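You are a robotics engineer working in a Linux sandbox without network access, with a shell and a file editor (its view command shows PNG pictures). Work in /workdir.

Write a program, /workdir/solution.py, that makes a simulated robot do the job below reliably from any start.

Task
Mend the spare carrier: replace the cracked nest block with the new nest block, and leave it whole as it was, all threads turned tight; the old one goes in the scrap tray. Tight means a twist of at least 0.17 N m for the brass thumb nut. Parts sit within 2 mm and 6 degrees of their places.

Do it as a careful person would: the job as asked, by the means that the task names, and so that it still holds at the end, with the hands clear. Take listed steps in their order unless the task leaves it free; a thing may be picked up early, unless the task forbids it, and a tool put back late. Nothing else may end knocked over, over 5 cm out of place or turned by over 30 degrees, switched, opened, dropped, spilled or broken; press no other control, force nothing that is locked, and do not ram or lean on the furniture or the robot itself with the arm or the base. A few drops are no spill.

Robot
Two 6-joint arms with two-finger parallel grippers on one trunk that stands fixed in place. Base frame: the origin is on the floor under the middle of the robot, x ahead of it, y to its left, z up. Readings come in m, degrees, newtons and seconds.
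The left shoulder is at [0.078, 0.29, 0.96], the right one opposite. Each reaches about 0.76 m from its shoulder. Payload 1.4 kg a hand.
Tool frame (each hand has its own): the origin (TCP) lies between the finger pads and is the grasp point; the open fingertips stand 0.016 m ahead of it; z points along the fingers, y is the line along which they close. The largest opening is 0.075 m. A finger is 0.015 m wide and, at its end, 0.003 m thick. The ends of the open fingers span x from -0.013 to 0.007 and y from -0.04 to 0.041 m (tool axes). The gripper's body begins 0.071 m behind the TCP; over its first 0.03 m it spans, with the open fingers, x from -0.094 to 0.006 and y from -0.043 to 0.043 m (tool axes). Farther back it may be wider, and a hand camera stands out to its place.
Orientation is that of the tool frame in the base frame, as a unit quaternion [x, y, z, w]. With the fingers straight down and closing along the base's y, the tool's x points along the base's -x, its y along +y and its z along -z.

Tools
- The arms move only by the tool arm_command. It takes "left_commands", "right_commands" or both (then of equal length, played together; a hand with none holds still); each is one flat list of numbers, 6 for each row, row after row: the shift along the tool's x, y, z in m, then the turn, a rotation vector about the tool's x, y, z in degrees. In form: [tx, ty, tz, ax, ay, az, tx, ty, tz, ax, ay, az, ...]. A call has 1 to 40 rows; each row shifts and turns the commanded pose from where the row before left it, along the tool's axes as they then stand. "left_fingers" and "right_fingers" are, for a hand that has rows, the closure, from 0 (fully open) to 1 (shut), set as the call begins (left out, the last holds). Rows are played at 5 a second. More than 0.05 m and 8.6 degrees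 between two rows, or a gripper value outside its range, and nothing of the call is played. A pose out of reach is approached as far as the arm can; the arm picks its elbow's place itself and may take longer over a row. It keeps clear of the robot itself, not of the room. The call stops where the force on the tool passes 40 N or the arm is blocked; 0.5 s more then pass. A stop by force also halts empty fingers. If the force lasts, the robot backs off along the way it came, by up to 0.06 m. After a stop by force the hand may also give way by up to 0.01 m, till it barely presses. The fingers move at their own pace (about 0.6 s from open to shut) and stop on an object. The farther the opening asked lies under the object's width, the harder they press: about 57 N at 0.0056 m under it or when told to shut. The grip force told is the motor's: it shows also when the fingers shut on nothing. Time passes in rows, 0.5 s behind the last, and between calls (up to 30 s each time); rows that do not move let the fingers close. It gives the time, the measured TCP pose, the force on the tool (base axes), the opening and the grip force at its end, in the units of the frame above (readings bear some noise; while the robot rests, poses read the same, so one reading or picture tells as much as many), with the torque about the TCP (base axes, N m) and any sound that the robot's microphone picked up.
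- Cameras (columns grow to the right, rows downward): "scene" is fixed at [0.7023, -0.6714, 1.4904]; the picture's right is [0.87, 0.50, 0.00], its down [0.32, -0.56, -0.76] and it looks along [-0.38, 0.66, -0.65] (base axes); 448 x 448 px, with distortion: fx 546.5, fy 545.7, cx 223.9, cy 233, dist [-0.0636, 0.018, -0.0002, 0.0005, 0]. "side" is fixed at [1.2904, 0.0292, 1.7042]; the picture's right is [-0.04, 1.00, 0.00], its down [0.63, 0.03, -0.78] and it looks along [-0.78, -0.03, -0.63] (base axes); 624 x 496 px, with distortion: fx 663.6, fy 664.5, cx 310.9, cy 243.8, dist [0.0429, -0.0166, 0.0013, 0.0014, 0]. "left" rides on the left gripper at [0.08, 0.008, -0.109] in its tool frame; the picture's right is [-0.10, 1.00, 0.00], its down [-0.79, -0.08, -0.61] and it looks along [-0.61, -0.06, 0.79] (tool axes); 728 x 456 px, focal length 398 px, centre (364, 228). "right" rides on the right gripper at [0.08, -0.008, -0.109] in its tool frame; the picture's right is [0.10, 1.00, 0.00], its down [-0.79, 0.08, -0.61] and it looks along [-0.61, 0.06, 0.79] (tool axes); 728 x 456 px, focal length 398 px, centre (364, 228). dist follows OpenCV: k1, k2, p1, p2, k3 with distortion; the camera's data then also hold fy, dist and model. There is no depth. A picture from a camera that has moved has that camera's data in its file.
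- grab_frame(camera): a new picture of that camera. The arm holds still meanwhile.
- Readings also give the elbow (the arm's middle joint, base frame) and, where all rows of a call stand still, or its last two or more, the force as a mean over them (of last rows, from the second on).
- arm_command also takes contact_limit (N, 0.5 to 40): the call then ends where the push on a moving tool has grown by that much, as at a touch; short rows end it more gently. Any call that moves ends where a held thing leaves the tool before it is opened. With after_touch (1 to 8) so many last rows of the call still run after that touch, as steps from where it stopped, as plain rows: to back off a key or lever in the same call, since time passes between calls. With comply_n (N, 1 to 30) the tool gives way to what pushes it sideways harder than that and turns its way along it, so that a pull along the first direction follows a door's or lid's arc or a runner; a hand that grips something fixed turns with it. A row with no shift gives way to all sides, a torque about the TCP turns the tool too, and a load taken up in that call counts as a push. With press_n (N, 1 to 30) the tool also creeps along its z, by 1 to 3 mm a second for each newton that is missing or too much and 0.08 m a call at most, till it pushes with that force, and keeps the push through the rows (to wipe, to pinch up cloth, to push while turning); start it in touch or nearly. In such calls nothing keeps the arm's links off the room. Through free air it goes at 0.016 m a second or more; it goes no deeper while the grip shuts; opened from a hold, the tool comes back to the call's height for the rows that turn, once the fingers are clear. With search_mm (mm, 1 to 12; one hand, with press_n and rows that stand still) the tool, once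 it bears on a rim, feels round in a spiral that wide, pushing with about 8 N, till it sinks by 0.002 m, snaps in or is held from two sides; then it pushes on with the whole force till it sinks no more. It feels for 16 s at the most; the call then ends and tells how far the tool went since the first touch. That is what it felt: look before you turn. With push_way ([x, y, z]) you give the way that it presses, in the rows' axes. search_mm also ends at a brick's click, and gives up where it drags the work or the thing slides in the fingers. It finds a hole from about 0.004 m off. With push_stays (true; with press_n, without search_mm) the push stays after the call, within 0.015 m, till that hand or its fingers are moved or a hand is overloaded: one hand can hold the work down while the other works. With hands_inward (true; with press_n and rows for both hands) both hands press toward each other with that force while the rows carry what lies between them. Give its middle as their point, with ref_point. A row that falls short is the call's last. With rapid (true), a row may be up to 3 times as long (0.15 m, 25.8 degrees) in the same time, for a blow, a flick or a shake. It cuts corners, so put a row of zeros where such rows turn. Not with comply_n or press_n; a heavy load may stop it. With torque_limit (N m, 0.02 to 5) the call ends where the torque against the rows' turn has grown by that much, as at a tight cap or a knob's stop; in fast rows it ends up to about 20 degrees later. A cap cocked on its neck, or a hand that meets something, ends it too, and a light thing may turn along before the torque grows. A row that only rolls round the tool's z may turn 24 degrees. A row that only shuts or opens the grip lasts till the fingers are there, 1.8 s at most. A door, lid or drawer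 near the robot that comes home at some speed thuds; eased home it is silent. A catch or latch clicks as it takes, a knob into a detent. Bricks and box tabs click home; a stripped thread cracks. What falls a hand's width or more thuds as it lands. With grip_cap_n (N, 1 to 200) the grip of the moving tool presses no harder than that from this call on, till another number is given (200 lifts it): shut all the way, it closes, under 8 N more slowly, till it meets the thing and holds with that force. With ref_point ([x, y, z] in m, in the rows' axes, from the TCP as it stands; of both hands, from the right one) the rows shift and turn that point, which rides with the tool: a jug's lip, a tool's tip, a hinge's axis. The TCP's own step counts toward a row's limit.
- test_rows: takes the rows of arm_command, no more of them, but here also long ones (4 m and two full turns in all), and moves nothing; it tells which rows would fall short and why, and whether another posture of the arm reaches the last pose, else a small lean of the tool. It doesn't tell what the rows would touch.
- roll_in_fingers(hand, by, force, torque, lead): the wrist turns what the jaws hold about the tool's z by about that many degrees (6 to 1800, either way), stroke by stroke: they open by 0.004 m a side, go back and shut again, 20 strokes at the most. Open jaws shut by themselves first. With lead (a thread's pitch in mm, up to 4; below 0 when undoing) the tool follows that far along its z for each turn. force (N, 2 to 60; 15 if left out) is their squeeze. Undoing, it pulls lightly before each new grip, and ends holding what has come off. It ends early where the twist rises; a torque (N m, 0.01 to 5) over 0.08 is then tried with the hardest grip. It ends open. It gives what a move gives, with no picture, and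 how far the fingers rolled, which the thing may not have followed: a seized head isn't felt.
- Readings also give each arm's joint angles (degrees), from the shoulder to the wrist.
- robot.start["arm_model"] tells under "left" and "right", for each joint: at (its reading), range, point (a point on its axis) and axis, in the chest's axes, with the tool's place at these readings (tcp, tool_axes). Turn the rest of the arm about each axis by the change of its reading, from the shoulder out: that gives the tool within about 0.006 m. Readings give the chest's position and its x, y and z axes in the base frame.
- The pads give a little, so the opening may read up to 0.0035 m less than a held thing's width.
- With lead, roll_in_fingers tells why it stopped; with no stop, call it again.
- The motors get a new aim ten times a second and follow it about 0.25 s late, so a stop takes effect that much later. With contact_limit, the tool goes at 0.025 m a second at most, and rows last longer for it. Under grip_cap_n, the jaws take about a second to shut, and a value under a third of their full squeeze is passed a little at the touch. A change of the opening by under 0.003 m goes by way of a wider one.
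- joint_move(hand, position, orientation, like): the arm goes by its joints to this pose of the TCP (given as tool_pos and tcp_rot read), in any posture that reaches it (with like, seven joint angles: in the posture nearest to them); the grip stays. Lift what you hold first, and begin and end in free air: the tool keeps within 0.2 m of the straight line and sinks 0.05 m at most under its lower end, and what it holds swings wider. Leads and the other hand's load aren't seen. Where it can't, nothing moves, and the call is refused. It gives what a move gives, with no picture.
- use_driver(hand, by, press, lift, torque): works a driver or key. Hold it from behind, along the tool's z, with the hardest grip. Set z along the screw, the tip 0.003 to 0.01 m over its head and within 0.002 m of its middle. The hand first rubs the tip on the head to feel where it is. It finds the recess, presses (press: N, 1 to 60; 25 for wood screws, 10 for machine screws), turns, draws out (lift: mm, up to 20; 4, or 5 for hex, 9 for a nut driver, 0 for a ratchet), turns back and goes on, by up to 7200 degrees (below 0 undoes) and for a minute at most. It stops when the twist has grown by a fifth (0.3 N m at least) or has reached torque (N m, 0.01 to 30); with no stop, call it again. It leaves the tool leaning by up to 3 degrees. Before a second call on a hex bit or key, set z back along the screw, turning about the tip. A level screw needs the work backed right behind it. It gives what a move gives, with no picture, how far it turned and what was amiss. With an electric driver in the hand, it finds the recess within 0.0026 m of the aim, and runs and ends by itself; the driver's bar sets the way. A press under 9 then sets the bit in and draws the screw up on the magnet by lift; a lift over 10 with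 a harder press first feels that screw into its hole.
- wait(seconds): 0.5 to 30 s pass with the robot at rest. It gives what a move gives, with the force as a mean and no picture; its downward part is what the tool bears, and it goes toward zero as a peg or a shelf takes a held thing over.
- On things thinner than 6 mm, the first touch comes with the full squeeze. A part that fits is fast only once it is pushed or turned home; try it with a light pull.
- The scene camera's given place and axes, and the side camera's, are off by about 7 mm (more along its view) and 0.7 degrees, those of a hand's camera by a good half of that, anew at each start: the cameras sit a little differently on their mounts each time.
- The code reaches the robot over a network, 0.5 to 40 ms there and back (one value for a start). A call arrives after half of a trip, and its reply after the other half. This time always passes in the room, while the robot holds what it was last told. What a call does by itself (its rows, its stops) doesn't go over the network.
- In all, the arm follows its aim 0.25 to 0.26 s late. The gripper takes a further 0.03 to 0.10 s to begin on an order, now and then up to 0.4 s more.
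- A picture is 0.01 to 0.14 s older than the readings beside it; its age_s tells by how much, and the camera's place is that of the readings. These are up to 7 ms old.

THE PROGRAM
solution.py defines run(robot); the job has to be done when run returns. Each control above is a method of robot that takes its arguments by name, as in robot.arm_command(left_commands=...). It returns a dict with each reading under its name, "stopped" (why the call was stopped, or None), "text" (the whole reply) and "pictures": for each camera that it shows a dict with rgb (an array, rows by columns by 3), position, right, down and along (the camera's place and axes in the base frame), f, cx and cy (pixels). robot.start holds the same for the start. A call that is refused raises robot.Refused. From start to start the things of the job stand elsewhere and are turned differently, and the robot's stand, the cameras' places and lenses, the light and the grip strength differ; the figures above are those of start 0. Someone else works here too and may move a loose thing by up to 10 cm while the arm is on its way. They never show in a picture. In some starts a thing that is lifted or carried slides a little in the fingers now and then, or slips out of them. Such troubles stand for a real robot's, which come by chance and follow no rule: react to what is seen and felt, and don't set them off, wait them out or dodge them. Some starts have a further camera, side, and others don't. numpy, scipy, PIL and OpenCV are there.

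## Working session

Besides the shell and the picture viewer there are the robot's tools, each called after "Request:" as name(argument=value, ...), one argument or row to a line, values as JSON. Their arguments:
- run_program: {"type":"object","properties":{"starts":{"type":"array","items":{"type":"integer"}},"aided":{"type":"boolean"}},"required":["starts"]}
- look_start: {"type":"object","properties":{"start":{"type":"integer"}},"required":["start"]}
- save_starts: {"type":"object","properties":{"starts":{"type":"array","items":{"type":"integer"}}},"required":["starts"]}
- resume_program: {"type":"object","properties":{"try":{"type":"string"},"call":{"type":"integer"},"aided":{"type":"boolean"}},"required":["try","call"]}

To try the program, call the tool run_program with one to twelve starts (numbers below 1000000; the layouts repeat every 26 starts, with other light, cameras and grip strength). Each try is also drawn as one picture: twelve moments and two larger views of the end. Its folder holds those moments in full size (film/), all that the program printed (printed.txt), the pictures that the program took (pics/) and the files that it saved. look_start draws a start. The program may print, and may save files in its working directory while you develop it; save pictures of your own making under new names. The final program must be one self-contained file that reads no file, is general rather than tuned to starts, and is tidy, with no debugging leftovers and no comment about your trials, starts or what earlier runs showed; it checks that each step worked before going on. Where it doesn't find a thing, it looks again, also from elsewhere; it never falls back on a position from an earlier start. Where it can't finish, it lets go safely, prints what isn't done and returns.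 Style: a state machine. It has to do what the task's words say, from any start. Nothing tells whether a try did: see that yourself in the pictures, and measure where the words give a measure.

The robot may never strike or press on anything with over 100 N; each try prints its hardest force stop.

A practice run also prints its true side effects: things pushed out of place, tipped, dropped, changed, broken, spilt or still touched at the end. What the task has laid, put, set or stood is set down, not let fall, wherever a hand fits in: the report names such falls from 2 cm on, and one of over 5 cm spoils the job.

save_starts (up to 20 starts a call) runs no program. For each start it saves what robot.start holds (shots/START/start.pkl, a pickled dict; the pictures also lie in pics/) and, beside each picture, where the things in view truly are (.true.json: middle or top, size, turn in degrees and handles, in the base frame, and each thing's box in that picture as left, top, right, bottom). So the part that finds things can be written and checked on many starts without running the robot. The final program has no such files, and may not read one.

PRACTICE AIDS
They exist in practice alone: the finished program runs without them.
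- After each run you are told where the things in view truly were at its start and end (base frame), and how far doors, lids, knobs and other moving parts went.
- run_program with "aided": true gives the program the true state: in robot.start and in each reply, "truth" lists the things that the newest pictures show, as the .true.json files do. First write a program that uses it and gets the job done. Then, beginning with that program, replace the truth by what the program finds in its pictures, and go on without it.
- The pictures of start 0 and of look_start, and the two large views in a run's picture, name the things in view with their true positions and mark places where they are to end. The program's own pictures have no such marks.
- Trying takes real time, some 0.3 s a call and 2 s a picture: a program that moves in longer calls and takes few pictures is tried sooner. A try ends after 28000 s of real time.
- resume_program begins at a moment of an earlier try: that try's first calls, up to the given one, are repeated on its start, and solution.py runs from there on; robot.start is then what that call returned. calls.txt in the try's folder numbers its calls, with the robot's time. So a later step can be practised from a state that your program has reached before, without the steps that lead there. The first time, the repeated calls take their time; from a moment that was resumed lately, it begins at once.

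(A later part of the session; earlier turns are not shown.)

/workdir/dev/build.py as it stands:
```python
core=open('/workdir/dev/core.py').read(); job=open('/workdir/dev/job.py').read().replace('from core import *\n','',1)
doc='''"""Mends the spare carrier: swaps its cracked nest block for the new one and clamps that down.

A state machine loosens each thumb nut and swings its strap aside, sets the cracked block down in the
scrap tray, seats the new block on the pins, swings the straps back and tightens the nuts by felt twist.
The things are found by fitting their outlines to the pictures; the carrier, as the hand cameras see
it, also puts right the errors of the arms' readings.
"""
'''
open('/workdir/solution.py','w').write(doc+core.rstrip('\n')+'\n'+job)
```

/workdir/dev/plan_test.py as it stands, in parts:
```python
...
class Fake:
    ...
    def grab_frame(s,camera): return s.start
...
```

```bash
cd /workdir && sed -n 300,665p dev/job.py
```

```text
            self.parked.add(arm.hand)
            if arm.astray:
                self.guarded(arm.anchor)

    def use(self, hand):
        """Makes way for an arm; one that has not seen the carrier yet looks at it from well above."""
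        self.park(self.arms['left' if hand == 'right' else 'right'])
        self.parked.discard(hand)
        self.arm = self.arms[hand]
        for attempt in range(3):
            if hand in self.bench.known:
                break
            if attempt:
                self.park(self.arm)
                self.parked.discard(hand)
                self.find_carrier()
            self.view_from_above(self.bench.carrier, (0, 35, -35)[attempt])
            self.guarded(self.bench.see, self.arm)
        if hand not in self.bench.known:
            raise Trouble('the %s hand does not see the carrier' % hand)
        return self.arm

    def view_from_above(self, thing, turn=0.0):
        """Brings the open hand to where its camera looks down on a thing."""
        arm = self.arm
        x, y = thing[:2, 3] - arm.chain.points[0, :2]
        facing = level(thing[:2, 3], PLATE, np.degrees(np.arctan2(y, x)))
        pose = first(pose for ahead in (-55, -85, -25, -115, 5, -150) for pitch in (12, 22)
                     for pose in [facing @ grip_pose(ahead, 0, 95, turn, pitch)] if arm.room(pose) > ROOM)
        if pose is None:
            raise Trouble('the %s hand cannot get near enough to look' % arm.hand)
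        if arm.opening < 70:
            arm.jaws(75)
        arm.travel(pose)

    def find_carrier(self):
        pose = first(self.bench.spot_carrier(view) for view in self.bench.overviews())
        if pose is not None:
            self.bench.carrier = levelled(pose, PLATE)
        return pose is not None

    # ------------------------------------------------------------ states

    def survey(self):
        """Finds the carrier, from the fixed cameras or else by looking along the bench."""
        for arm in self.arms.values():
            self.park(arm)
        if not self.find_carrier():
            pose = first(self.bench.spot_carrier(view) for view in self.sweep())
            if pose is None:
                raise Trouble('the carrier is not to be seen')
            self.bench.carrier = levelled(pose, PLATE)
        return 'loosen'

    def sweep(self):
        """Pictures from the hands, from several places over the bench."""
        for hand, side in (('left', 1), ('right', -1)):
            self.park(self.arms['left' if hand == 'right' else 'right'])
            self.parked.discard(hand)
            self.arm = self.arms[hand]
            self.arm.jaws(75)
            for yaw in (-40, -10, 20):
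                self.arm.travel(at(0, 300 * side, 0, yaw * side) @ grip_pose(420, 0, 980, 0, 15))
                yield self.arm.look()

    def loosen(self):
        """Undoes a thumb nut as far as its thread safely allows."""
        self.nut.tight = False
        grasp = self.reach_nut(1)
        self.run_nut(grasp, LOOSE)
        self.leave_nut(grasp)
        return 'swing_out' if self.wanted == OLD else 'swing_in'

    def swing_out(self):
        """Lifts a strap out of its support and lays it crosswise beside the block."""
        self.swing(SWUNG, 0.0)
        if self.end > 0:
            self.end = -1
            return 'loosen'
        self.done('free the cracked block')
        self.block = self.carrier
        return 'pick'

    def pick(self):
        """Takes the wanted block, wherever it is, with a hand that can also bring it to its goal."""
        bench = self.bench
        if self.wanted == OLD:
            self.find_tray()
        if 'block' in bench.parts:
            self.block = self.carrier @ bench.parts['block'][1]
        else:
            self.find_block()
        if self.wanted == OLD and self.in_tray(self.block):
            return self.scrapped()
        if self.wanted == NEW and self.seated(self.block):
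            return self.new_seated()
        hand, pitch, turn, direct = self.plan_pick()
        arm = self.use(hand)
        if 'block' in bench.parts:
            self.block = self.carrier @ bench.parts['block'][1]
        arm.jaws(58)
        self.block = forward_of(self.block, turn)
        arm.travel(self.over(self.block, pitch))
        self.block = forward_of(self.see_block(), turn)
        arm.move(lifted(self.block_grip(self.block, pitch), 18))
        arm.settle(lifted(self.block_grip(self.block, pitch), 18), 1.5, 3)
        self.block = forward_of(self.see_block(), turn)
        grip = self.block_grip(self.block, pitch)
        arm.move(grip, pace=5)
        arm.settle(grip, 2, 1.5, 3)
        arm.jaws(0, BLOCK_GRIP)
        bench.parts.pop('block', None)
        self.in_hand = inv(arm.pose) @ self.block
        if not self.holds_block():
            raise Trouble('the fingers shut to %.0f mm, not on the block' % arm.opening)
        raised = levelled(self.block, max(self.block[2, 3] + 0.006, PLATE + CARRY * MM))
        self.carry(raised, pace=4)
        self.measure_in_hand(arm.look())
        arm.settle(raised @ inv(self.in_hand), 2.5, 2, 3)
        return 'hand_over' if not direct else 'scrap' if self.wanted == OLD else 'seat'

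    def scrap(self):
        """Sets the cracked block down in the scrap tray."""
        arm = self.arm
        if self.tray is None:
            self.find_tray()
        for short in (0, 30, 15):
            self.carry(*self.route(self.place_in_tray() @ at(-short, 0, OVER_TRAY)))
            view = arm.look()
            self.measure_in_hand(view)
            before, poses = self.tray, [self.tray @ at(yaw=yaw) for yaw in range(-15, 16, 3)]
            self.tray = self.bench.tray_near(view, poses, 60, [(BLOCK, arm.pose @ self.in_hand)])
            if self.tray is None:
                self.find_tray()
            elif np.linalg.norm(self.tray[:2, 3] - before[:2, 3]) < 0.04:
                break
        spot = self.place_in_tray()
        self.carry(lifted(spot, OVER_TRAY), lifted(spot, 6), pace=6)
        self.set_down(spot)
        self.block = self.bench.spot_block(arm.look(), OLD, spot)
        if self.block is None or not self.in_tray(self.block):
            raise Trouble('the cracked block is not seen in the scrap tray')
        return self.scrapped()

    def scrapped(self):
        self.done('put it in the scrap tray')
        self.wanted, self.block = NEW, None
        return 'pick'

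    def hand_over(self):
        """Sets the block down on the front of the plate, where either hand can take it."""
        spot = self.carrier @ at(LANE)
        self.carry(*self.route(lifted(spot, CARRY)))
        self.see_held()
        spot = self.carrier @ at(LANE)
        self.carry(lifted(spot, 6), pace=5)
        self.set_down(spot)
        return 'pick'

    def seat(self):
        """Slides the new block in under the nuts and lowers it on to the two pins."""
        arm = self.arm
        self.carry(*self.route(self.carrier @ at(LANE, 0, CARRY)))
        self.see_held()
        self.hold_at(at(-36, 0, CARRY), 1.5)
        for _ in range(4):
            self.hold_at(at(0, 0, CARRY), 1.5)
            for _ in range(4):
                self.see_held()
                miss = offset(arm.pose @ self.in_hand, self.carrier)
                if np.hypot(*miss[:2]) + 0.55 * abs(miss[5]) < 0.9 and miss[2] < 12.5:
                    break
                self.hold_at(at(0, 0, 10.5), 0.45)
            if self.press_home():
                break
        else:
            self.carry(self.carrier @ at(0, 0, CARRY), self.carrier @ at(LANE, 0, CARRY), pace=6)
            raise Trouble('the new block does not go on to the pins')
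        self.set_down(self.carrier)
        view = self.bench.see(arm)
        self.block = self.bench.block_near(view, NEW, [self.carrier @ at(z=z) for z in (0, 4, 8)], 5, spread(3, 4, 4, 3))
        if self.block is None or not self.seated(self.block):
            raise Trouble('the new block is not seen sitting flat on the pins')
        return self.new_seated()

    def new_seated(self):
        self.bench.parts['block'] = BLOCK, np.eye(4)
        self.done('seat the new block')
        self.end = 1
        return 'swing_in'

    def swing_in(self):
        """Lifts a strap, swings its toe over the block and lowers its heel into the support."""
        self.swing(0.0, STRAP_FOOT)
        return 'tighten'

    def tighten(self):
        """Runs a thumb nut down, and then turns it by steps till the twist is felt to be enough."""
        grasp = self.reach_nut(-1)
        self.run_nut(grasp, 0.3)
        self.snug(grasp)
        self.nut.tight = True
        self.leave_nut(grasp)
        if self.nuts[-self.end].tight:
            return 'inspect'
        self.end = -self.end
        return 'swing_in'

    def inspect(self):
        """Looks at each end of the carrier, and goes back to a clamp that has shifted."""
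        bench = self.bench
        for self.end in (self.end, -self.end):
            arm = self.use(OWN_HAND[self.end])
            arm.jaws(33)
            lookout = first(self.heel_pose(grasp, angle, 40) for angle in (0, 20, 40, 60)
                            for grasp in [self.plan_heel((angle,))] if grasp)
            if lookout is None:
                raise Trouble('a strap clamp is out of sight')
            arm.travel(lookout)
            view = bench.see(arm)
            angle, height = bench.strap_state(view, self.end)
            if abs(angle) > 4.8 or abs(height - STRAP_FOOT) > 2:
                print('inspect: a strap lies at %.0f degrees and %.0f mm' % (angle, height))
                return 'loosen'
        block = bench.block_near(view, NEW, [self.carrier], 4, spread(3, 3, 3, 3))
        if block is None or not self.seated(block):
            raise Trouble('the new block is not seen in its place')
        self.done('clamp it and tighten the nuts')
        return 'finish'

    # ------------------------------------------------------------ the nuts

    def plan_turns(self):
        """The hand, pitch and range of yaw with which the nut is best turned."""
        plans = []
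        for hand in OWN_HAND[self.end], OWN_HAND[-self.end]:
            carrier = self.bench.known.get(hand, self.bench.carrier)
            for pitch in (10, 15, 20, 25):
                yaws = []
                for yaw in range(-170, 171, 5):
                    poses = (carrier @ grip_pose(0, self.end * STUD, z, yaw, pitch) for z in (HOVER - 4, 28))
                    yaws = yaws + [yaw] if all(self.arms[hand].room(pose) > ROOM + 2 for pose in poses) else []
                    if len(yaws) > 8:
                        worth = yaws[-1] - yaws[0] - 5 * pitch + 40 * (hand == self.arm.hand)
                        plans.append((worth, hand, pitch, float(yaws[0]), float(yaws[-1])))
        if not plans:
            raise Trouble('a thumb nut is out of reach')
        return max(plans)[1:]

    def nut_pose(self, grasp, yaw, above=0.0):
        """The fingers round the upper part of the nut, well above the strap."""
        height = STRAP_TOP + max(self.nut.rise + 5, 7) + 8 * np.sin(np.radians(grasp.pitch)) + above
        return self.carrier @ grip_pose(0, self.end * STUD, height, yaw, grasp.pitch)

    def reach_nut(self, way):
        """Puts the open fingers over the nut, ready for a stroke: way is 1 to undo it and -1 to do it up."""
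        for _ in range(3):
            hand, pitch, low, high = self.plan_turns()
            informed = hand in self.bench.known
            arm = self.use(hand)
            if informed:
                break
        grasp = SimpleNamespace(pitch=pitch, way=way, yaw=0.0)
        grasp.start, grasp.stop = (low, high)[::way]
        self.bench.unsure.add(('nut', self.end))
        arm.jaws(39)
        for grasp.yaw in (grasp.stop, (low + high) / 2, grasp.start):
            arm.travel(self.carrier @ grip_pose(0, self.end * STUD, HOVER - 4, grasp.yaw, pitch))
            view = self.bench.see(arm)
        self.nut.seen(self.bench.nut_rise(view, self.end))
        arm.settle(self.nut_pose(grasp, grasp.yaw, 16), 2, 3)
        return grasp

    def leave_nut(self, grasp):
        self.bench.parts['nut', self.end] = NUT, at(0, self.end * STUD, STRAP_TOP + self.nut.rise)
        self.bench.unsure.discard(('nut', self.end))
        self.arm.move(self.carrier @ grip_pose(0, self.end * STUD, HOVER, grasp.yaw, grasp.pitch), pace=10)

    def roll(self, grasp, yaw, holding, **options):
        """Turns the hand about the stud: with the thread if it holds the nut, else above it."""
        count, turn = int(abs(yaw - grasp.yaw) / (16 if holding else 20)) + 1, yaw - grasp.yaw
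        poses = [self.nut_pose(grasp, grasp.yaw + share * turn, share * turn / 360 * PITCH if holding else OVER_NUT)
                 for share in np.arange(1, count + 1) / count]
        before = self.arm.joints[5]
        try:
            self.arm.move(*poses, swing=24, **options)
        except Trouble:
            turn = np.sign(turn) * abs(np.degrees(self.arm.joints[5] - before))
            raise
        finally:
            grasp.yaw += turn
            self.nut.turned(turn * holding)

    def take_nut(self, grasp, yaw, force):
        """Turns the open fingers to a yaw above the nut, lowers them round it and grips it clear of the strap."""
        arm, grip = self.arm, self.nut_pose(grasp, yaw)
        if abs(grasp.yaw - yaw) > 1:
            self.roll(grasp, yaw, False)
        arm.settle(self.nut_pose(grasp, yaw, OVER_NUT), 4, 8, 3)
        arm.move(grip, pace=5)
        for _ in range(3):
            arm.settle(grip, 2, 2, 4)
            if np.linalg.norm(arm.miss(grip)[:3]) < 5 * MM:
                arm.jaws(0, force)
                if 20.5 < arm.opening < 26 and abs(arm.miss(grip)[2]) < 4 * MM:
                    return
                arm.jaws(39)
        raise Trouble('the fingers do not get a hold of the nut')

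    def release_nut(self, grasp):
        """Lets go of the nut and lifts the fingers clear of the strap and the block; gives the nut's rise as seen."""
        arm = self.arm
        arm.jaws(39)
        arm.move(self.nut_pose(grasp, grasp.yaw, OVER_NUT), pace=5)
        rise = self.bench.nut_rise(self.bench.see(arm), self.end)
        arm.settle(self.nut_pose(grasp, grasp.yaw, OVER_NUT), 4, 4, 4)
        return rise

    def run_nut(self, grasp, goal):
        """Turns the nut, stroke by stroke, to a height over its seat."""
        for _ in range(30):
            wanted = (goal - self.nut.rise) * grasp.way / PITCH * 360
            if wanted < 30:
                return
            self.take_nut(grasp, grasp.start, UNDO_GRIP if grasp.way > 0 and self.nut.rise < 1 else NUT_GRIP)
            self.roll(grasp, grasp.start + grasp.way * min(wanted, abs(grasp.stop - grasp.start)), True)
            self.nut.seen(self.release_nut(grasp))
        raise Trouble('the thumb nut does not follow the fingers')

    def snug(self, grasp):
        """Tightens by small steps; the twist is the reading less that of the same steps with an empty hand."""
        arm, middle = self.arm, (grasp.start + grasp.stop) / 2
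        half = min(45, (grasp.start - grasp.stop) / 2)
        yaws = np.linspace(middle + half, middle - half, 9)
        self.roll(grasp, yaws[0], False)
        arm.settle(self.nut_pose(grasp, yaws[0], OVER_NUT), 2, 2, 4)
        friction = []
        for yaw in yaws[1:]:
            self.roll(grasp, yaw, False, rest=3)
            friction.append(arm.moment[2])
        friction = np.convolve(np.pad(friction, 1, 'edge'), [0.25, 0.5, 0.25], 'valid')
        force = NUT_GRIP
        for _ in range(7):
            self.take_nut(grasp, yaws[0], force)
            twists = [0.0, 0.0]
            for yaw, idle in zip(yaws[1:], friction):
                self.roll(grasp, yaw, True, rest=3)
                twists.append(arm.moment[2] - idle)
                if np.mean(twists[-2:]) > 1.7 * TIGHT or np.median(twists[-4:]) > 1.3 * TIGHT:
                    if (self.release_nut(grasp) or 0) > 1.6:
                        raise Trouble('the thumb nut is stiff but stands above its seat')
                    self.nut.rise = 0.0
                    return
            self.release_nut(grasp)
            if np.median(twists) > 0.5 * TIGHT:
                force += 7
        raise Trouble('the thumb nut does not get tight')

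    # ------------------------------------------------------------ the straps

    def heel_pose(self, grasp, angle, height):
        """The fingers across a strap's heel, leaning outward so that they keep off the nut."""
        strap = self.carrier @ Bench.strap_pose(self.end, angle, height)
        return strap @ grip_pose(0, grasp.out, grasp.up, -90, grasp.pitch)

    def plan_heel(self, angles):
```

```bash
cd /workdir && cat > dev/peek.py <<'E'
def run(robot):
    print(robot.start['text'][:1200])
    for cam in ('right', 'scene', 'side'):
        r = robot.grab_frame(camera=cam)
        for t in r.get('truth') or []:
            print(cam, t)
E
cp dev/peek.py solution.py
```

```text
(no output)
```

Request:
resume_program(
  try="044_start9015",
  call=225,
  aided=true,
)

```text
start 9015: the program ran to its end; ended at 351 s after 3 calls; force stops 0; side effects: pl scrap was pushed out of place; pl cracked is still touched; picture: runs/045_start9015/film.png
truly, at the start (base frame, m): new nest block middle [0.371, 0.315, 0.819], turned 106.0 degrees; strap clamp middle [0.368, 0.112, 0.838], turned -90.0 degrees; strap clamp middle [0.368, 0.008, 0.838], turned -90.0 degrees; brass thumb nut middle [0.368, 0.112, 0.851], turned -90.0 degrees; brass thumb nut middle [0.368, 0.008, 0.851], turned -90.0 degrees; cracked nest block middle [0.368, 0.06, 0.836], turned -90.0 degrees; scrap tray top [0.368, -0.15, 0.804], turned -90.0 degrees; scrap tray middle [0.368, -0.15, 0.816], turned -90.0 degrees; start button middle [0.542, -0.125, 0.853], slid to -0.0 (shut 0.0, open 0.003); spare carrier middle [0.368, 0.06, 0.828], turned -90.0 degrees; spare part tray middle [0.38, 0.3, 0.804], turned -64.0 degrees; curing box cord middle [0.671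, -0.202, 0.823]; timer dial middle [0.544, -0.03, 0.859], turned to -60.0 degrees (shut -60.0, open 60.0); curing box middle [0.615, -0.075, 0.828], turned -90.0 degrees; curing box plug middle [0.71, -0.215, 0.856], turned -90.0 degrees; emergency stop button middle [0.56, 0.278, 0.881], slid to 0.0 (shut 0.0, open 0.007)
truly, at the end (base frame, m): new nest block middle [0.371, 0.315, 0.819], turned 106.0 degrees; strap clamp middle [0.366, 0.113, 0.828], turned -1.0 degrees; strap clamp middle [0.367, 0.009, 0.828], turned -179.0 degrees; brass thumb nut middle [0.366, 0.112, 0.856], turned 47.0 degrees; brass thumb nut middle [0.367, 0.008, 0.856], turned 11.0 degrees; cracked nest block middle [0.379, -0.145, 0.844], turned -90.0 degrees; scrap tray top [0.394, -0.257, 0.804], turned -90.0 degrees; scrap tray middle [0.394, -0.257, 0.816], turned -90.0 degrees; start button middle [0.542, -0.125, 0.853], slid to -0.0 (shut 0.0, open 0.003); timer dial middle [0.544, -0.03, 0.859], turned to -60.0 degrees (shut -60.0, open 60.0); spare carrier middle [0.367, 0.06, 0.828], turned -89.0 degrees; curing box middle [0.615, -0.075, 0.828], turned -90.0 degrees; curing box lid middle [0.649, -0.075, 0.884], turned to -0.0 degrees (shut 0.0, open 105.0); spare part tray middle [0.38, 0.3, 0.804], turned -64.0 degrees; curing box cord middle [0.671, -0.202, 0.823]; red reject box middle [0.584, 0.075, 0.817], turned -93.0 degrees
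truly, parts that move: start button slides from 0 (shut) to 3 (open) mm: -0 at the start, -0 to -0 on the way, -0 at the end; timer dial turns from -60 (shut) to 60 (open) degrees: -60 at the start, -60 to -60 on the way, -60 at the end; emergency stop button slides from 0 (shut) to 7 (open) mm: 0 at the start, 0 to 0 on the way, 0 at the end; curing box lid turns from 0 (shut) to 105 (open) degrees: -0 at the start, -0 to -0 on the way, -0 at the end; test button slides from 0 (shut) to 3 (open) mm: -0 at the start, -0 to -0 on the way, -0 at the end; return button slides from 0 (shut) to 3 (open) mm: -0 at the start, -0 to -0 on the way, -0 at the end; store button slides from 0 (shut) to 3 (open) mm: -0 at the start, -0 to -0 on the way, -0 at the end; feed button slides from 0 (shut) to 3 (open) mm: -0 at the start, -0 to -0 on the way, -0 at the end
lock', 'centre': [0.371, 0.315, 0.819], 'size': [0.074, 0.04, 0.028], 'yaw': 106.0, 'tilt': 0, 'foot_top_z': [0.805, 0.833]}
side {'name': 'strap clamp', 'centre': [0.366, 0.113, 0.828], 'size': [0.052, 0.02, 0.012], 'yaw': -1.0, 'tilt': 0, 'foot_top_z': [0.822, 0.834]}
side {'name': 'strap clamp', 'centre': [0.367, 0.009, 0.828], 'size': [0.052, 0.02, 0.012], 'yaw': -179.0, 'tilt': 0, 'foot_top_z': [0.822, 0.834]}
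side {'name': 'brass thumb nut', 'centre': [0.366, 0.112, 0.856], 'size': [0.024, 0.024, 0.014], 'yaw': 47.0, 'tilt': 0, 'foot_top_z': [0.849, 0.863]}
side {'name': 'brass thumb nut', 'centre': [0.367, 0.008, 0.856], 'size': [0.024, 0.024, 0.014], 'yaw': 11.0, 'tilt': 0, 'foot_top_z': [0.849, 0.863]}
side {'name': 'cracked nest block', 'centre': [0.379, -0.145, 0.844], 'size': [0.074, 0.04, 0.028], 'yaw': -90.0, 'tilt': 2, 'foot_top_z': [0.828, 0.859]}
side {'name': 'scrap tray', 'top': [0.394, -0.257, 0.804], 'size': [0.142, 0.116], 'yaw': -90.0}
side {'name': 'scrap tray', 'centre': [0.394, -0.257, 0.816], 'size': [0.15, 0.124, 0.032], 'yaw': -90.0, 'tilt': 0, 'foot_top_z': [0.8, 0.832]}
side {'name': 'start button', 'centre': [0.542, -0.125, 0.853], 'handles': [[0.542, -0.125, 0.857]], 'moves': 'slides', 'axis': [0.0, 0.0, -1.0], 'now': -0.0, 'shut_open': [0.0, 0.003]}
side {'name': 'timer dial', 'centre': [0.544, -0.03, 0.859], 'handles': [[0.544, -0.03, 0.865]], 'moves': 'turns', 'axis': [0.0, 0.0, -1.0], 'pivot': [0.544, -0.03, 0.85], 'now': -60.0, 'shut_open': [-60.0, 60.0]}
side {'name': 'spare carrier', 'centre': [0.367, 0.06, 0.828], 'size': [0.16, 0.16, 0.056], 'yaw': -89.0, 'tilt': 0, 'foot_top_z': [0.8, 0.856]}
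side {'name': 'curing box', 'centre': [0.615, -0.075, 0.828], 'size': [0.15, 0.2, 0.057], 'yaw': -90.0, 'tilt': 0, 'foot_top_z': [0.8, 0.857]}
side {'name': 'curing box lid', 'centre': [0.649, -0.075, 0.884], 'handles': [[0.583, -0.075, 0.888]], 'moves': 'turns', 'axis': [0.0, 1.0, 0.0], 'pivot': [0.701, 0.85, 0.854], 'now': -0.0, 'shut_open': [0.0, 105.0]}
side {'name': 'spare part tray', 'centre': [0.38, 0.3, 0.804], 'size': [0.14, 0.124, 0.009], 'yaw': -64.0, 'tilt': 0, 'foot_top_z': [0.8, 0.809]}
side {'name': 'curing box cord', 'centre': [0.671, -0.202, 0.823], 'corners': [[0.704, -0.2, 0.8], [0.69, -0.15, 0.812], [0.64, -0.215, 0.83], [0.667, -0.219, 0.8]], 'top_z': 0.875}
side {'name': 'red reject box', 'centre': [0.584, 0.075, 0.817], 'size': [0.084, 0.115, 0.034], 'yaw': -93.0, 'tilt': 0, 'foot_top_z': [0.8, 0.834]}
```

```bash
cd /workdir && python3 dev/build.py; head -30 runs/045_start9015/printed.txt | cut -c1-400; grep -n "^class \|^def " dev/core.py; sed -n "$(grep -n '^class Arm' dev/core.py | cut -d: -f1),\$p" dev/core.py
```

```text
clock: 351.3
left_tool_pos: [0.2447, 0.4694, 1.017]
left_tcp_rot: [-0.244, 0.964, 0.026, 0.103]
left_contact_force: [2.0, 2.0, 0.0]
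left_moment: [-0.03, -0.05, -0.05]
left_opening: 0.0388
left_finger_force: 0.2
left_joint angles: [-42.1, -5.7, 0.0, 100.7, 73.2, 87.2, -13.4]
left_elbow: [0.0549, 0.2961, 1.223]
right_tool_pos: [0.3702, -0.1416, 0.8786]
right_tcp_rot: [-0.024, 0.966, 0.006, 0.259]
right_contact_force: [4.3, 5.6, -1.4]
right_moment: [-0.06, 0.03, -0.09]
right_opening: 0.0423
right_finger_force: 53.1
right_joint angles: [30.5, 6.1, 0.0, 124.0, 22.8, 103.4, 24.4]
right_elbow: [0.1011, -0.2759, 1.223]
right joints allow a turn about the tool's z of: [90.0, -150.0]
chest position: [0.0, -0.0, 0.9602]
chest axes: [[1.0, 0.0, 0.0], [0.0, 1.0, 0.0], [0.0, 0.0, 1.0]]
right {'name': 'new nest block', 'centre': [0.371, 0.315, 0.819], 'size': [0.074, 0.04, 0.028], 'yaw': 106.0, 'tilt': 0, 'foot_top_z': [0.805, 0.833]}
right {'name': 'strap clamp', 'centre': [0.366, 0.113, 0.828], 'size': [0.052, 0.02, 0.012], 'yaw': -1.0, 'tilt': 0, 'foot_top_z': [0.822, 0.834]}
right {'name': 'strap clamp', 'centre': [0.367, 0.009, 0.828], 'size': [0.052, 0.02, 0.012], 'yaw': -179.0, 'tilt': 0, 'foot_top_z': [0.822, 0.834]}
right {'name': 'brass thumb nut', 'centre': [0.366, 0.112, 0.856], 'size': [0.024, 0.024, 0.014], 'yaw': 47.0, 'tilt': 0, 'foot_top_z': [0.849, 0.863]}
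right {'name': 'brass thumb nut', 'centre': [0.367, 0.008, 0.856], 'size': [0.024, 0.024, 0.014], 'yaw': 11.0, 'tilt': 0, 'foot_top_z': [0.849, 0.863]}
right {'name': 'cracked nest block', 'centre': [0.379, -0.145, 0.844], 'size': [0.074, 0.04, 0.028], 'yaw': -90.0, 'tilt': 2, 'foot_top_z': [0.828, 0.859]}
right {'name': 'scrap tray', 'top': [0.394, -0.257, 0.804], 'size': [0.142, 0.116], 'yaw': -90.0}
right {'name': 'scrap tray', 'centre': [0.394, -0.257, 0.816], 'size': [0.15, 0.124, 0.032], 'yaw': -90.0, 'tilt': 0, 'foot_top_z': [0.8, 0.832]}
right {'name': 'start button', 'centre': [0.542, -0.125, 0.853], 'handles': [[0.542, -0.125, 0.857]], 'moves': 'slides', 'axis': [0.0, 0.0, -1.0], 'now': -0.0, 'shut_open': [0.0, 0.003]}
right {'name': 'timer dial', 'centre': [0.544, -0.03, 0.859], 'handles': [[0.544, -0.03, 0.865]], 'moves': 'turns', 'axis': [0.0, 0.0, -1.0], 'pivot': [0.544, -0.03, 0.85], 'now': -60.0, 'shut_open': [-60.0, 60.0]}
14:class Trouble(Exception):
18:def first(found):
24:def rotation(vector):
28:def rotation_vector(matrix):
32:def frame(turn, place):
38:def at(x=0.0, y=0.0, z=0.0, yaw=0.0, pitch=0.0, roll=0.0):
44:def twist(step):
49:def untwist(pose):
53:def nudged(pose, step):
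58:def gap(pose, goal):
63:def apply(pose, points):
67:def offset(pose, origin):
73:def heading(pose):
77:def tilt(pose):
81:def wrap(angle, period=360.0):
85:def spread(shift, lift, lean, yaw):
92:class Outline:
162:def carrier_outline():
184:def block_outline():
206:def strap_outline():
216:def nut_outline():
226:def tray_outline():
244:def finger_corners(opening, side):
251:def finger_outline(opening):
267:def balanced(rgb):
278:class View:
439:def level(place, height, yaw=0.0):
444:def levelled(pose, height):
450:class Chain:
490:class Arm:
733:def lifted(pose, height):
737:def grip_pose(x, y, z, yaw, pitch=0.0, roll=0.0):
class Arm:
    """Moves a hand to true poses: allows for the joints' friction and for the error of their readings."""
    FRICTION = np.radians([0.48, 3.1, 0.8, 0.68, 0.7, 0.65])  # the shoulder's is for a metre of reach
    PLAY = np.radians([0.16, 0, 0, 0, 0, 0])
    SAG = np.radians([0, -0.2, -0.15, 0, 0, 0])
    SMALLEST = np.radians([0.08, 0.7, 0.2, 0.12, 0.12, 0.4])
    STRAIGHTEST = 35.0
    JOINT_ERROR = np.radians([1.2, 1.2, 1.2, 1.5, 1.5, 2.0])
    LOOSE_ERROR = spread(2.5, 2.5, 0.4, 0.4)

    def __init__(self, robot, hand):
        self.robot, self.hand = robot, hand
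        self.chain = Chain(robot.start, hand)
        self.joints, self.sticking = np.zeros(6), np.zeros((2, 6))
        self.errors = np.zeros(15)
        self.doubt = np.diag(np.r_[self.JOINT_ERROR, self.LOOSE_ERROR, np.ones(3)] ** 2)
        self.note(robot.start)
        self.command, self.last_look = self.read, self.joints
        self.mount = inv(self.read) @ View(robot.start['pictures'][hand]).pose
        self.nominal_mount, self.mount_share, self.astray = self.mount, 0.0, True
        self.calibrate(robot.start['pictures'][hand])

    def note(self, reply):
        self.reply = reply
        self.note_pose(frame(Rotation.from_quat(reply[self.hand + '_tcp_rot']).as_matrix(), reply[self.hand + '_tool_pos']))
        self.opening = reply[self.hand + '_opening'] / MM
        self.gripping = reply[self.hand + '_finger_force'] > 5
        self.moment = np.array(reply[self.hand + '_moment'])

    def note_pose(self, read):
        rough = np.radians(self.reply[self.hand + '_joint angles'])[Chain.JOINTS]
        self.read, self.motors = read, first((self.chain.solve(read, rough), rough))
        self.come_from(self.joints)

    def come_from(self, joints):
        """Within its play, a joint stays behind its motor on the side that it came from."""
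        self.joints = np.clip(joints, self.motors - self.PLAY, self.motors + self.PLAY)

    def correction(self, joints):
        return self.chain.forward(joints)[1] @ self.errors[:6] + self.errors[6:12]

    @property
    def pose(self):
        return nudged(self.chain.forward(self.joints)[0], self.correction(self.joints))

    def joints_for(self, goal, near):
        """The joint readings at which the tool truly stands at the goal, or None."""
        for _ in range(2):
            near = self.chain.solve(nudged(goal, -self.correction(near)), near)
            if near is None:
                break
        return near

    def learn(self, carrier, seen, moved):
        """Kalman update of the reading errors from the carrier as seen; gives the carrier's level pose."""
        keep = np.exp(-np.linalg.norm((self.joints - self.last_look) * (1, 1, 1, 1, 1, 0.3)) / 2 - 0.02)
        self.last_look = self.joints
        before = self.pose
        in_tool = inv(before) @ seen
        fade = np.r_[np.ones(6), np.full(6, keep), np.ones(3)]
        creep = np.ones(3) if moved else spread(0.3, 0, 0, 0.1)[[0, 1, 5]]
        noise = np.r_[np.zeros(6), self.LOOSE_ERROR ** 2 * (1 - keep ** 2), creep ** 2]
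        self.errors[12:] = 0
        self.errors, self.doubt = self.errors * fade, self.doubt * np.outer(fade, fade) + np.diag(noise)
        gain = None
        for _ in range(3):
            tool = self.pose
            seen = tool @ in_tool
            placed = nudged(carrier, np.r_[self.errors[12:14], 0, 0, 0, self.errors[14]])
            if gain is None:
                lever = np.eye(6)
                lever[:3, 3:] = np.cross(np.eye(3), seen[:3, 3] - tool[:3, 3]).T
                slope = np.c_[lever @ self.chain.forward(self.joints)[1], lever, -np.eye(6)[:, [0, 1, 5]]]
                total = slope @ self.doubt @ slope.T + np.diag(spread(0.1, 0.2, 0.15, 0.1) ** 2)
                gain, prior = self.doubt @ slope.T @ inv(total), self.errors
                self.doubt = self.doubt - gain @ slope @ self.doubt
            self.errors = prior + gain @ (gap(seen, placed) + slope @ (self.errors - prior))
        return nudged(carrier, np.r_[self.errors[12:14], 0, 0, 0, self.errors[14]])

    def look(self):
        picture = self.robot.grab_frame(camera=self.hand)['pictures'][self.hand]
        if self.mount_share < 0.85 and self.opening > 70:
            self.calibrate(picture)
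        view = View(picture)
        self.note_pose(view.pose @ inv(self.nominal_mount))
        view.pose = self.pose @ self.mount
        view.mask_fingers(self.mount, self.opening)
        return view

    def calibrate(self, picture):
        """Finds where the camera truly sits on the hand, from the outline of the fingers."""
        view = View(picture)
        view.pose = np.eye(4)
        shape = Outline([(finger_outline(self.opening), inv(self.nominal_mount))])
        starts = view.search(shape, [at(z=z) for z in np.arange(-15, 15.1, 1.5)], 9, 0.6, 1, keep=3)
        for start in starts:
            shift, share, _ = view.fit(shape, start, spread(3, 5, 0.3, 0.3), (4, 3, 2, 2), prior=np.eye(4))
            if share > self.mount_share:
                self.mount, self.mount_share = self.nominal_mount @ inv(shift), share

    def posture(self, goal):
        """The joints for a pose, with the elbow up and the wrist unflipped, or None."""
        side, (x, y) = (1 if self.hand == 'left' else -1), goal[:2, 3] - self.chain.points[0, :2]
        swivel = np.arctan2(-side * y, x)
        roll = np.radians(wrap(side * (heading(goal) - 180) + np.degrees(swivel)))
        joints = self.joints_for(goal, np.array([swivel, 0.6, 1.3, 0.9, 1.57, np.clip(roll, -2, 2)]))
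        return joints if joints is not None and self.chain.spare(joints) > 0 else None

    def room(self, *goals):
        """The least angle (degrees) that a joint has to spare at any of these poses."""
        least = 90.0
        for goal in goals:
            joints = self.posture(goal)
            if joints is None:
                return -90.0
            least = min(least, self.chain.spare(joints), np.degrees(joints[2]) - self.STRAIGHTEST)
        return least

    def send(self, commands, **options):
        """Plays one row for each commanded pose. Rows are rounded here, so that the command stays known exactly."""
        rows, last = [], self.command
        for command in commands:
            whole, origin = gap(last, command), last
            size = max(np.linalg.norm(whole[:3]) / 0.045, np.linalg.norm(whole[3:]) / np.radians(8.3))
            parts = int(size / (3 if options.get('rapid') else 1)) + 1
            for part in range(parts):
                step = untwist(inv(last) @ nudged(origin, whole * (part + 1) / parts))
                shift, turn = step[:3].round(4), np.degrees(step[3:]).round(1)
                last = last @ twist(np.r_[shift, np.radians(turn)])
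                rows.append((np.r_[shift, turn], last))
        for begin in range(0, len(rows), 40):
            batch = rows[begin:begin + 40]
            options[self.hand + '_commands'] = [float(value) for row, _ in batch for value in row]
            self.note(self.robot.arm_command(**options))
            self.command = batch[-1][1]
            if self.reply['stopped'] or 'out of reach' in self.reply['text']:
                self.command, self.astray = self.read, True
                raise Trouble('the %s arm stopped short: %s' % (self.hand, self.reply['stopped'] or 'out of reach'))

    def anchor(self):
        """Tells the arm, in free air, an absolute pose, so that its command is known exactly."""
        goal = self.read
        self.note(self.robot.joint_move(
            hand=self.hand, position=goal[:3, 3].tolist(), like=list(self.reply[self.hand + '_joint angles']),
            orientation=Rotation.from_matrix(goal[:3, :3]).as_quat().tolist()))
        self.command, self.astray = goal, False

    def lead(self):
        """How far the commanded joints are ahead of the read ones."""
        commanded = self.chain.solve(self.command, self.joints)
        return np.zeros(6) if commanded is None else commanded - self.joints

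    def friction(self, joints):
        reach = np.linalg.norm(self.chain.forward(joints)[0][:2, 3] - self.chain.points[0, :2])
        return self.FRICTION * (1, reach, 1, 1, 1, 1)

    def lag(self, joints):
        """The lead at which each joint moves backward (first row) and forward (second row)."""
        return (self.sticking + [[-1], [1]]) * self.friction(joints) + self.SAG

    def follow(self, path, rest=1, **options):
        """Plays a path of joint readings, each joint's command leading by its friction."""
        joints, lead, commands = self.joints, self.lead(), []
        for after in path:
            lead = np.clip(lead + 4 * (after - joints), *self.lag(after))
            joints = after
            commands.append(self.chain.forward(joints + lead)[0])
        self.send(commands + commands[-1:] * rest, **options)
        if len(path) > 4:
            self.come_from(path[-4])

    def move(self, *goals, pace=20.0, swing=7.5, **options):
        """Goes straight through the goals, by at most pace (mm) and swing (degrees) a row."""
        path, last = [self.joints], self.pose
        for goal in goals:
            whole = gap(last, goal)
            parts = int(max(np.linalg.norm(whole[:3]) / MM / pace, np.degrees(np.linalg.norm(whole[3:])) / swing)) + 1
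            for part in range(parts):
                path.append(self.joints_for(nudged(last, whole * (part + 1) / parts), path[-1]))
                if path[-1] is None:
                    raise Trouble('a pose is out of reach of the %s arm' % self.hand)
            last = goal
        self.follow(path[1:], rapid=swing > 8, **options)

    def raised(self, joints, height):
        """The joints with the shoulder lifted, where need be, till the tool is at that height."""
        joints = joints.copy()
        for _ in range(2):
            pose, jacobian = self.chain.forward(joints)
            joints[1] += max(0, height - pose[2, 3] - self.correction(joints)[2]) / min(jacobian[2, 1], -0.15)
        return joints

    def travel(self, goal):
        """Goes by the joints from one place in free air to another, in an arch."""
        target, start = self.posture(goal), self.pose
        if target is None:
            raise Trouble('a pose is out of reach of the %s arm' % self.hand)
        distance = np.linalg.norm(goal[:3, 3] - start[:3, 3])
        parts = int(max(distance / 0.04, np.abs(target - self.joints).max() / np.radians(12), 2)) + 1
        path = []
        for share in np.arange(1, parts + 1) / parts:
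            arch = min(0.04, 0.3 * distance) * min(1, 4 * share, 4 * (1 - share))
            height = start[2, 3] + share * (goal[2, 3] - start[2, 3]) + arch
            path.append(self.raised(self.joints + share * (target - self.joints), height))
        self.follow(path, rest=2, rapid=True)

    def miss(self, goal):
        return gap(self.pose, goal)

    def settle(self, goal, across=1.0, along=1.5, tries=6, axis=(0, 0, 1)):
        """Works the tool to the goal, to within so many mm across and along an axis.

        Only those joints are moved that have far enough to go; how hard they stick is learnt on the way."""
        weights = np.array([1, 1, 0.7, 0.04, 0.04, 0.06])
        self.sticking *= 0.8
        for _ in range(tries):
            miss = self.miss(goal)
            if np.linalg.norm(np.cross(miss[:3], axis)) < across * MM and abs(miss[:3] @ axis) < along * MM \
                    and np.linalg.norm(miss[3:]) < np.radians(1.5 * across):
                return
            before, jacobian = self.joints, self.chain.forward(self.joints)[1] * weights[:, None]
            used = np.ones(6, bool)
            while True:
                step = np.zeros(6)
                step[used] = np.linalg.lstsq(jacobian[:, used], miss * weights, rcond=None)[0]
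                worth = np.where(used, np.abs(step) / self.SMALLEST, np.inf)
                if worth.min() >= 1 or used.sum() == 1:
                    break
                used[worth.argmin()] = False
            way, lag, friction = ((step > 0).astype(int), np.arange(6)), self.lag(before), self.friction(before)
            rest = np.clip(self.lead(), lag.mean(0) - friction / 2, lag.mean(0) + friction / 2)
            self.send([self.chain.forward(before + np.where(used, step + lag[way], rest))[0]])
            self.sticking[way] += used * 0.5 * np.clip(before + step - self.joints, -0.008, 0.008) / friction
            self.sticking = self.sticking.clip(-1, 1)

    def jaws(self, opening, force=200.0):
        """Sets the fingers to an opening (mm), pressing with at most that force; a wound-up arm is eased first."""
        if np.linalg.norm(gap(self.read, self.command)[3:]) > np.radians(2.3):
            self.send([self.chain.forward(self.joints + 0.55 * np.clip(self.lead(), *self.lag(self.joints)))[0]])
        closure = float(np.clip(1 - opening / 75.0, 0, 1))
        self.send([self.command], grip_cap_n=force, **{self.hand + '_fingers': closure})


def lifted(pose, height):
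    return nudged(pose, [0, 0, height * MM, 0, 0, 0])


def grip_pose(x, y, z, yaw, pitch=0.0, roll=0.0):
    """The tool with the middle of its fingertips at a point (mm), fingers down, the camera toward -x at yaw 0.

    With a pitch the fingers point away from the camera's side."""
    return at(x, y, z, yaw, -pitch, roll) @ at(pitch=180) @ at(1.0, 0, -FINGERTIP)
```

```bash
cd /workdir && cat dev/runner.py; cat dev/ed.py; ls dev; ls runs/043_start7025; grep -n -i "hand\|slip" runs/043_start7025/log.txt | head -30
```

```text
import sys; sys.path.append('/workdir/dev')
from devrun import *
def run(robot):
    go(robot,tries=4)
def sub(path,a,b):
    s=open(path).read(); assert s.count(a)==1,(a,s.count(a)); open(path,'w').write(s.replace(a,b))
c='/workdir/dev/core.py'; j='/workdir/dev/job.py'; d='/workdir/dev/devrun.py'
X.pkl
__pycache__
ba.py
backlash.py
build.py
carr.py
col.py
col2.py
core.py
core_v1.py
core_v2.py
core_v3.py
core_v4.py
core_v5.py
core_v6.py
dbg.py
devrun.py
ed.py
err1.py
err2.py
exp.py
faults.py
final_a.py
final_b.py
final_c.py
final_c_copy.py
final_d.py
fing.py
fing2.py
fitE.py
geo1.py
geo2.py
grid.py
job.py
job_v1.py
job_v2.py
job_v3.py
job_v4.py
job_v5.py
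job_v6.py
kin.py
lagfit.py
lagfit2.py
lagshow.py
leads.py
lib.py
lst.py
m.png
m1.png
m2.png
mont.py
mountchk.py
nuts.py
nutstat.py
off.py
peek.py
plan_test.py
plotoff.py
poses6.pkl
poses6b.pkl
runner.py
scan.py
sd.py
sends.py
sendsview.py
slides.py
spot.py
strapstat.py
t.py
t2.py
t3.py
tau.py
tip_480.jpg
tip_485.jpg
tip_496.jpg
tip_503.jpg
tip_509.jpg
tip_516.jpg
tip_526.jpg
tips.py
trk.py
calls.txt
ck0.pkl
ck120.pkl
ck143.pkl
ck220.pkl
ck241.pkl
ck254.pkl
ck259.pkl
ck275.pkl
ck284.pkl
ck306.pkl
ck346.pkl
ck375.pkl
ck491.pkl
ck5.pkl
ck516.pkl
ck624.pkl
film
film.png
log.txt
pics
printed.txt
sends.pkl
solution.py
198:   [253] held rel [-3.2 -2.1 14.5 -0.5  1.5 -0. ] in hand [  11.5   -0.    28.7   -0.2 -151.3    0.2] 
201:   STOP call 255 stopped in row 11 (right hand): the held thing left the tool; the commanded pose is now the measured one | clock: 352.6 left_opening: 0.0328 left_finger_force: 0.1 right_opening: 0.0 right_finger_force: 42.5 stopped in row 11 (right hand): the held thing left the tool; the commanded pose is now the measured one
202:   NOTE call 255 stopped in row 11 (right hand): the held thing left the tool; the commanded pose is now the measured one
203:!! scrap: the right arm stopped short: stopped in row 11 (right hand): the held thing left the tool; the commanded pose is now the measured one
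215:   [274] held rel [-61.6  -8.8   5.9  -0.1   0.7   1.3] in hand [  17.3   -0.1   37.3   -0.3 -151.7    0.2] 
218:   [277] held rel [ -26.2 -218.1   17.3    0.1    0.7   -0.8] in hand [  17.    -0.1   38.1   -0.3 -151.4    0.1] 
230:   [303] held rel [ 94.2 240.6  13.4   0.4   1.  -12.3] in hand [   8.8    0.1   29.1    0.3 -152.     0.1] 
233:   [308] held rel [-58.9   2.9  10.5   0.8   1.   -0.3] in hand [   8.9    0.1   29.     0.3 -151.9    0.2] 
237:   [322] held rel [-0.1 -0.6 13.5  1.  -1.  -0.3] in hand [   8.9    0.1   29.1    0.3 -151.9    0.2] 
240:   [330] held rel [ 0.9 -1.  12.3 -0.1 -0.  -0.1] in hand [   8.9    0.1   29.     0.3 -151.9    0.2] 
243:   [338] held rel [-0.1  0.3 10.4  0.1  0.1  0. ] in hand [   8.9    0.1   29.     0.2 -151.9    0.2] 
245:   [340] held rel [ 0.4 -0.3 -0.8 -0.1 -0.1  0. ] in hand [   8.9    0.1   29.     0.2 -151.9    0.2] 
```

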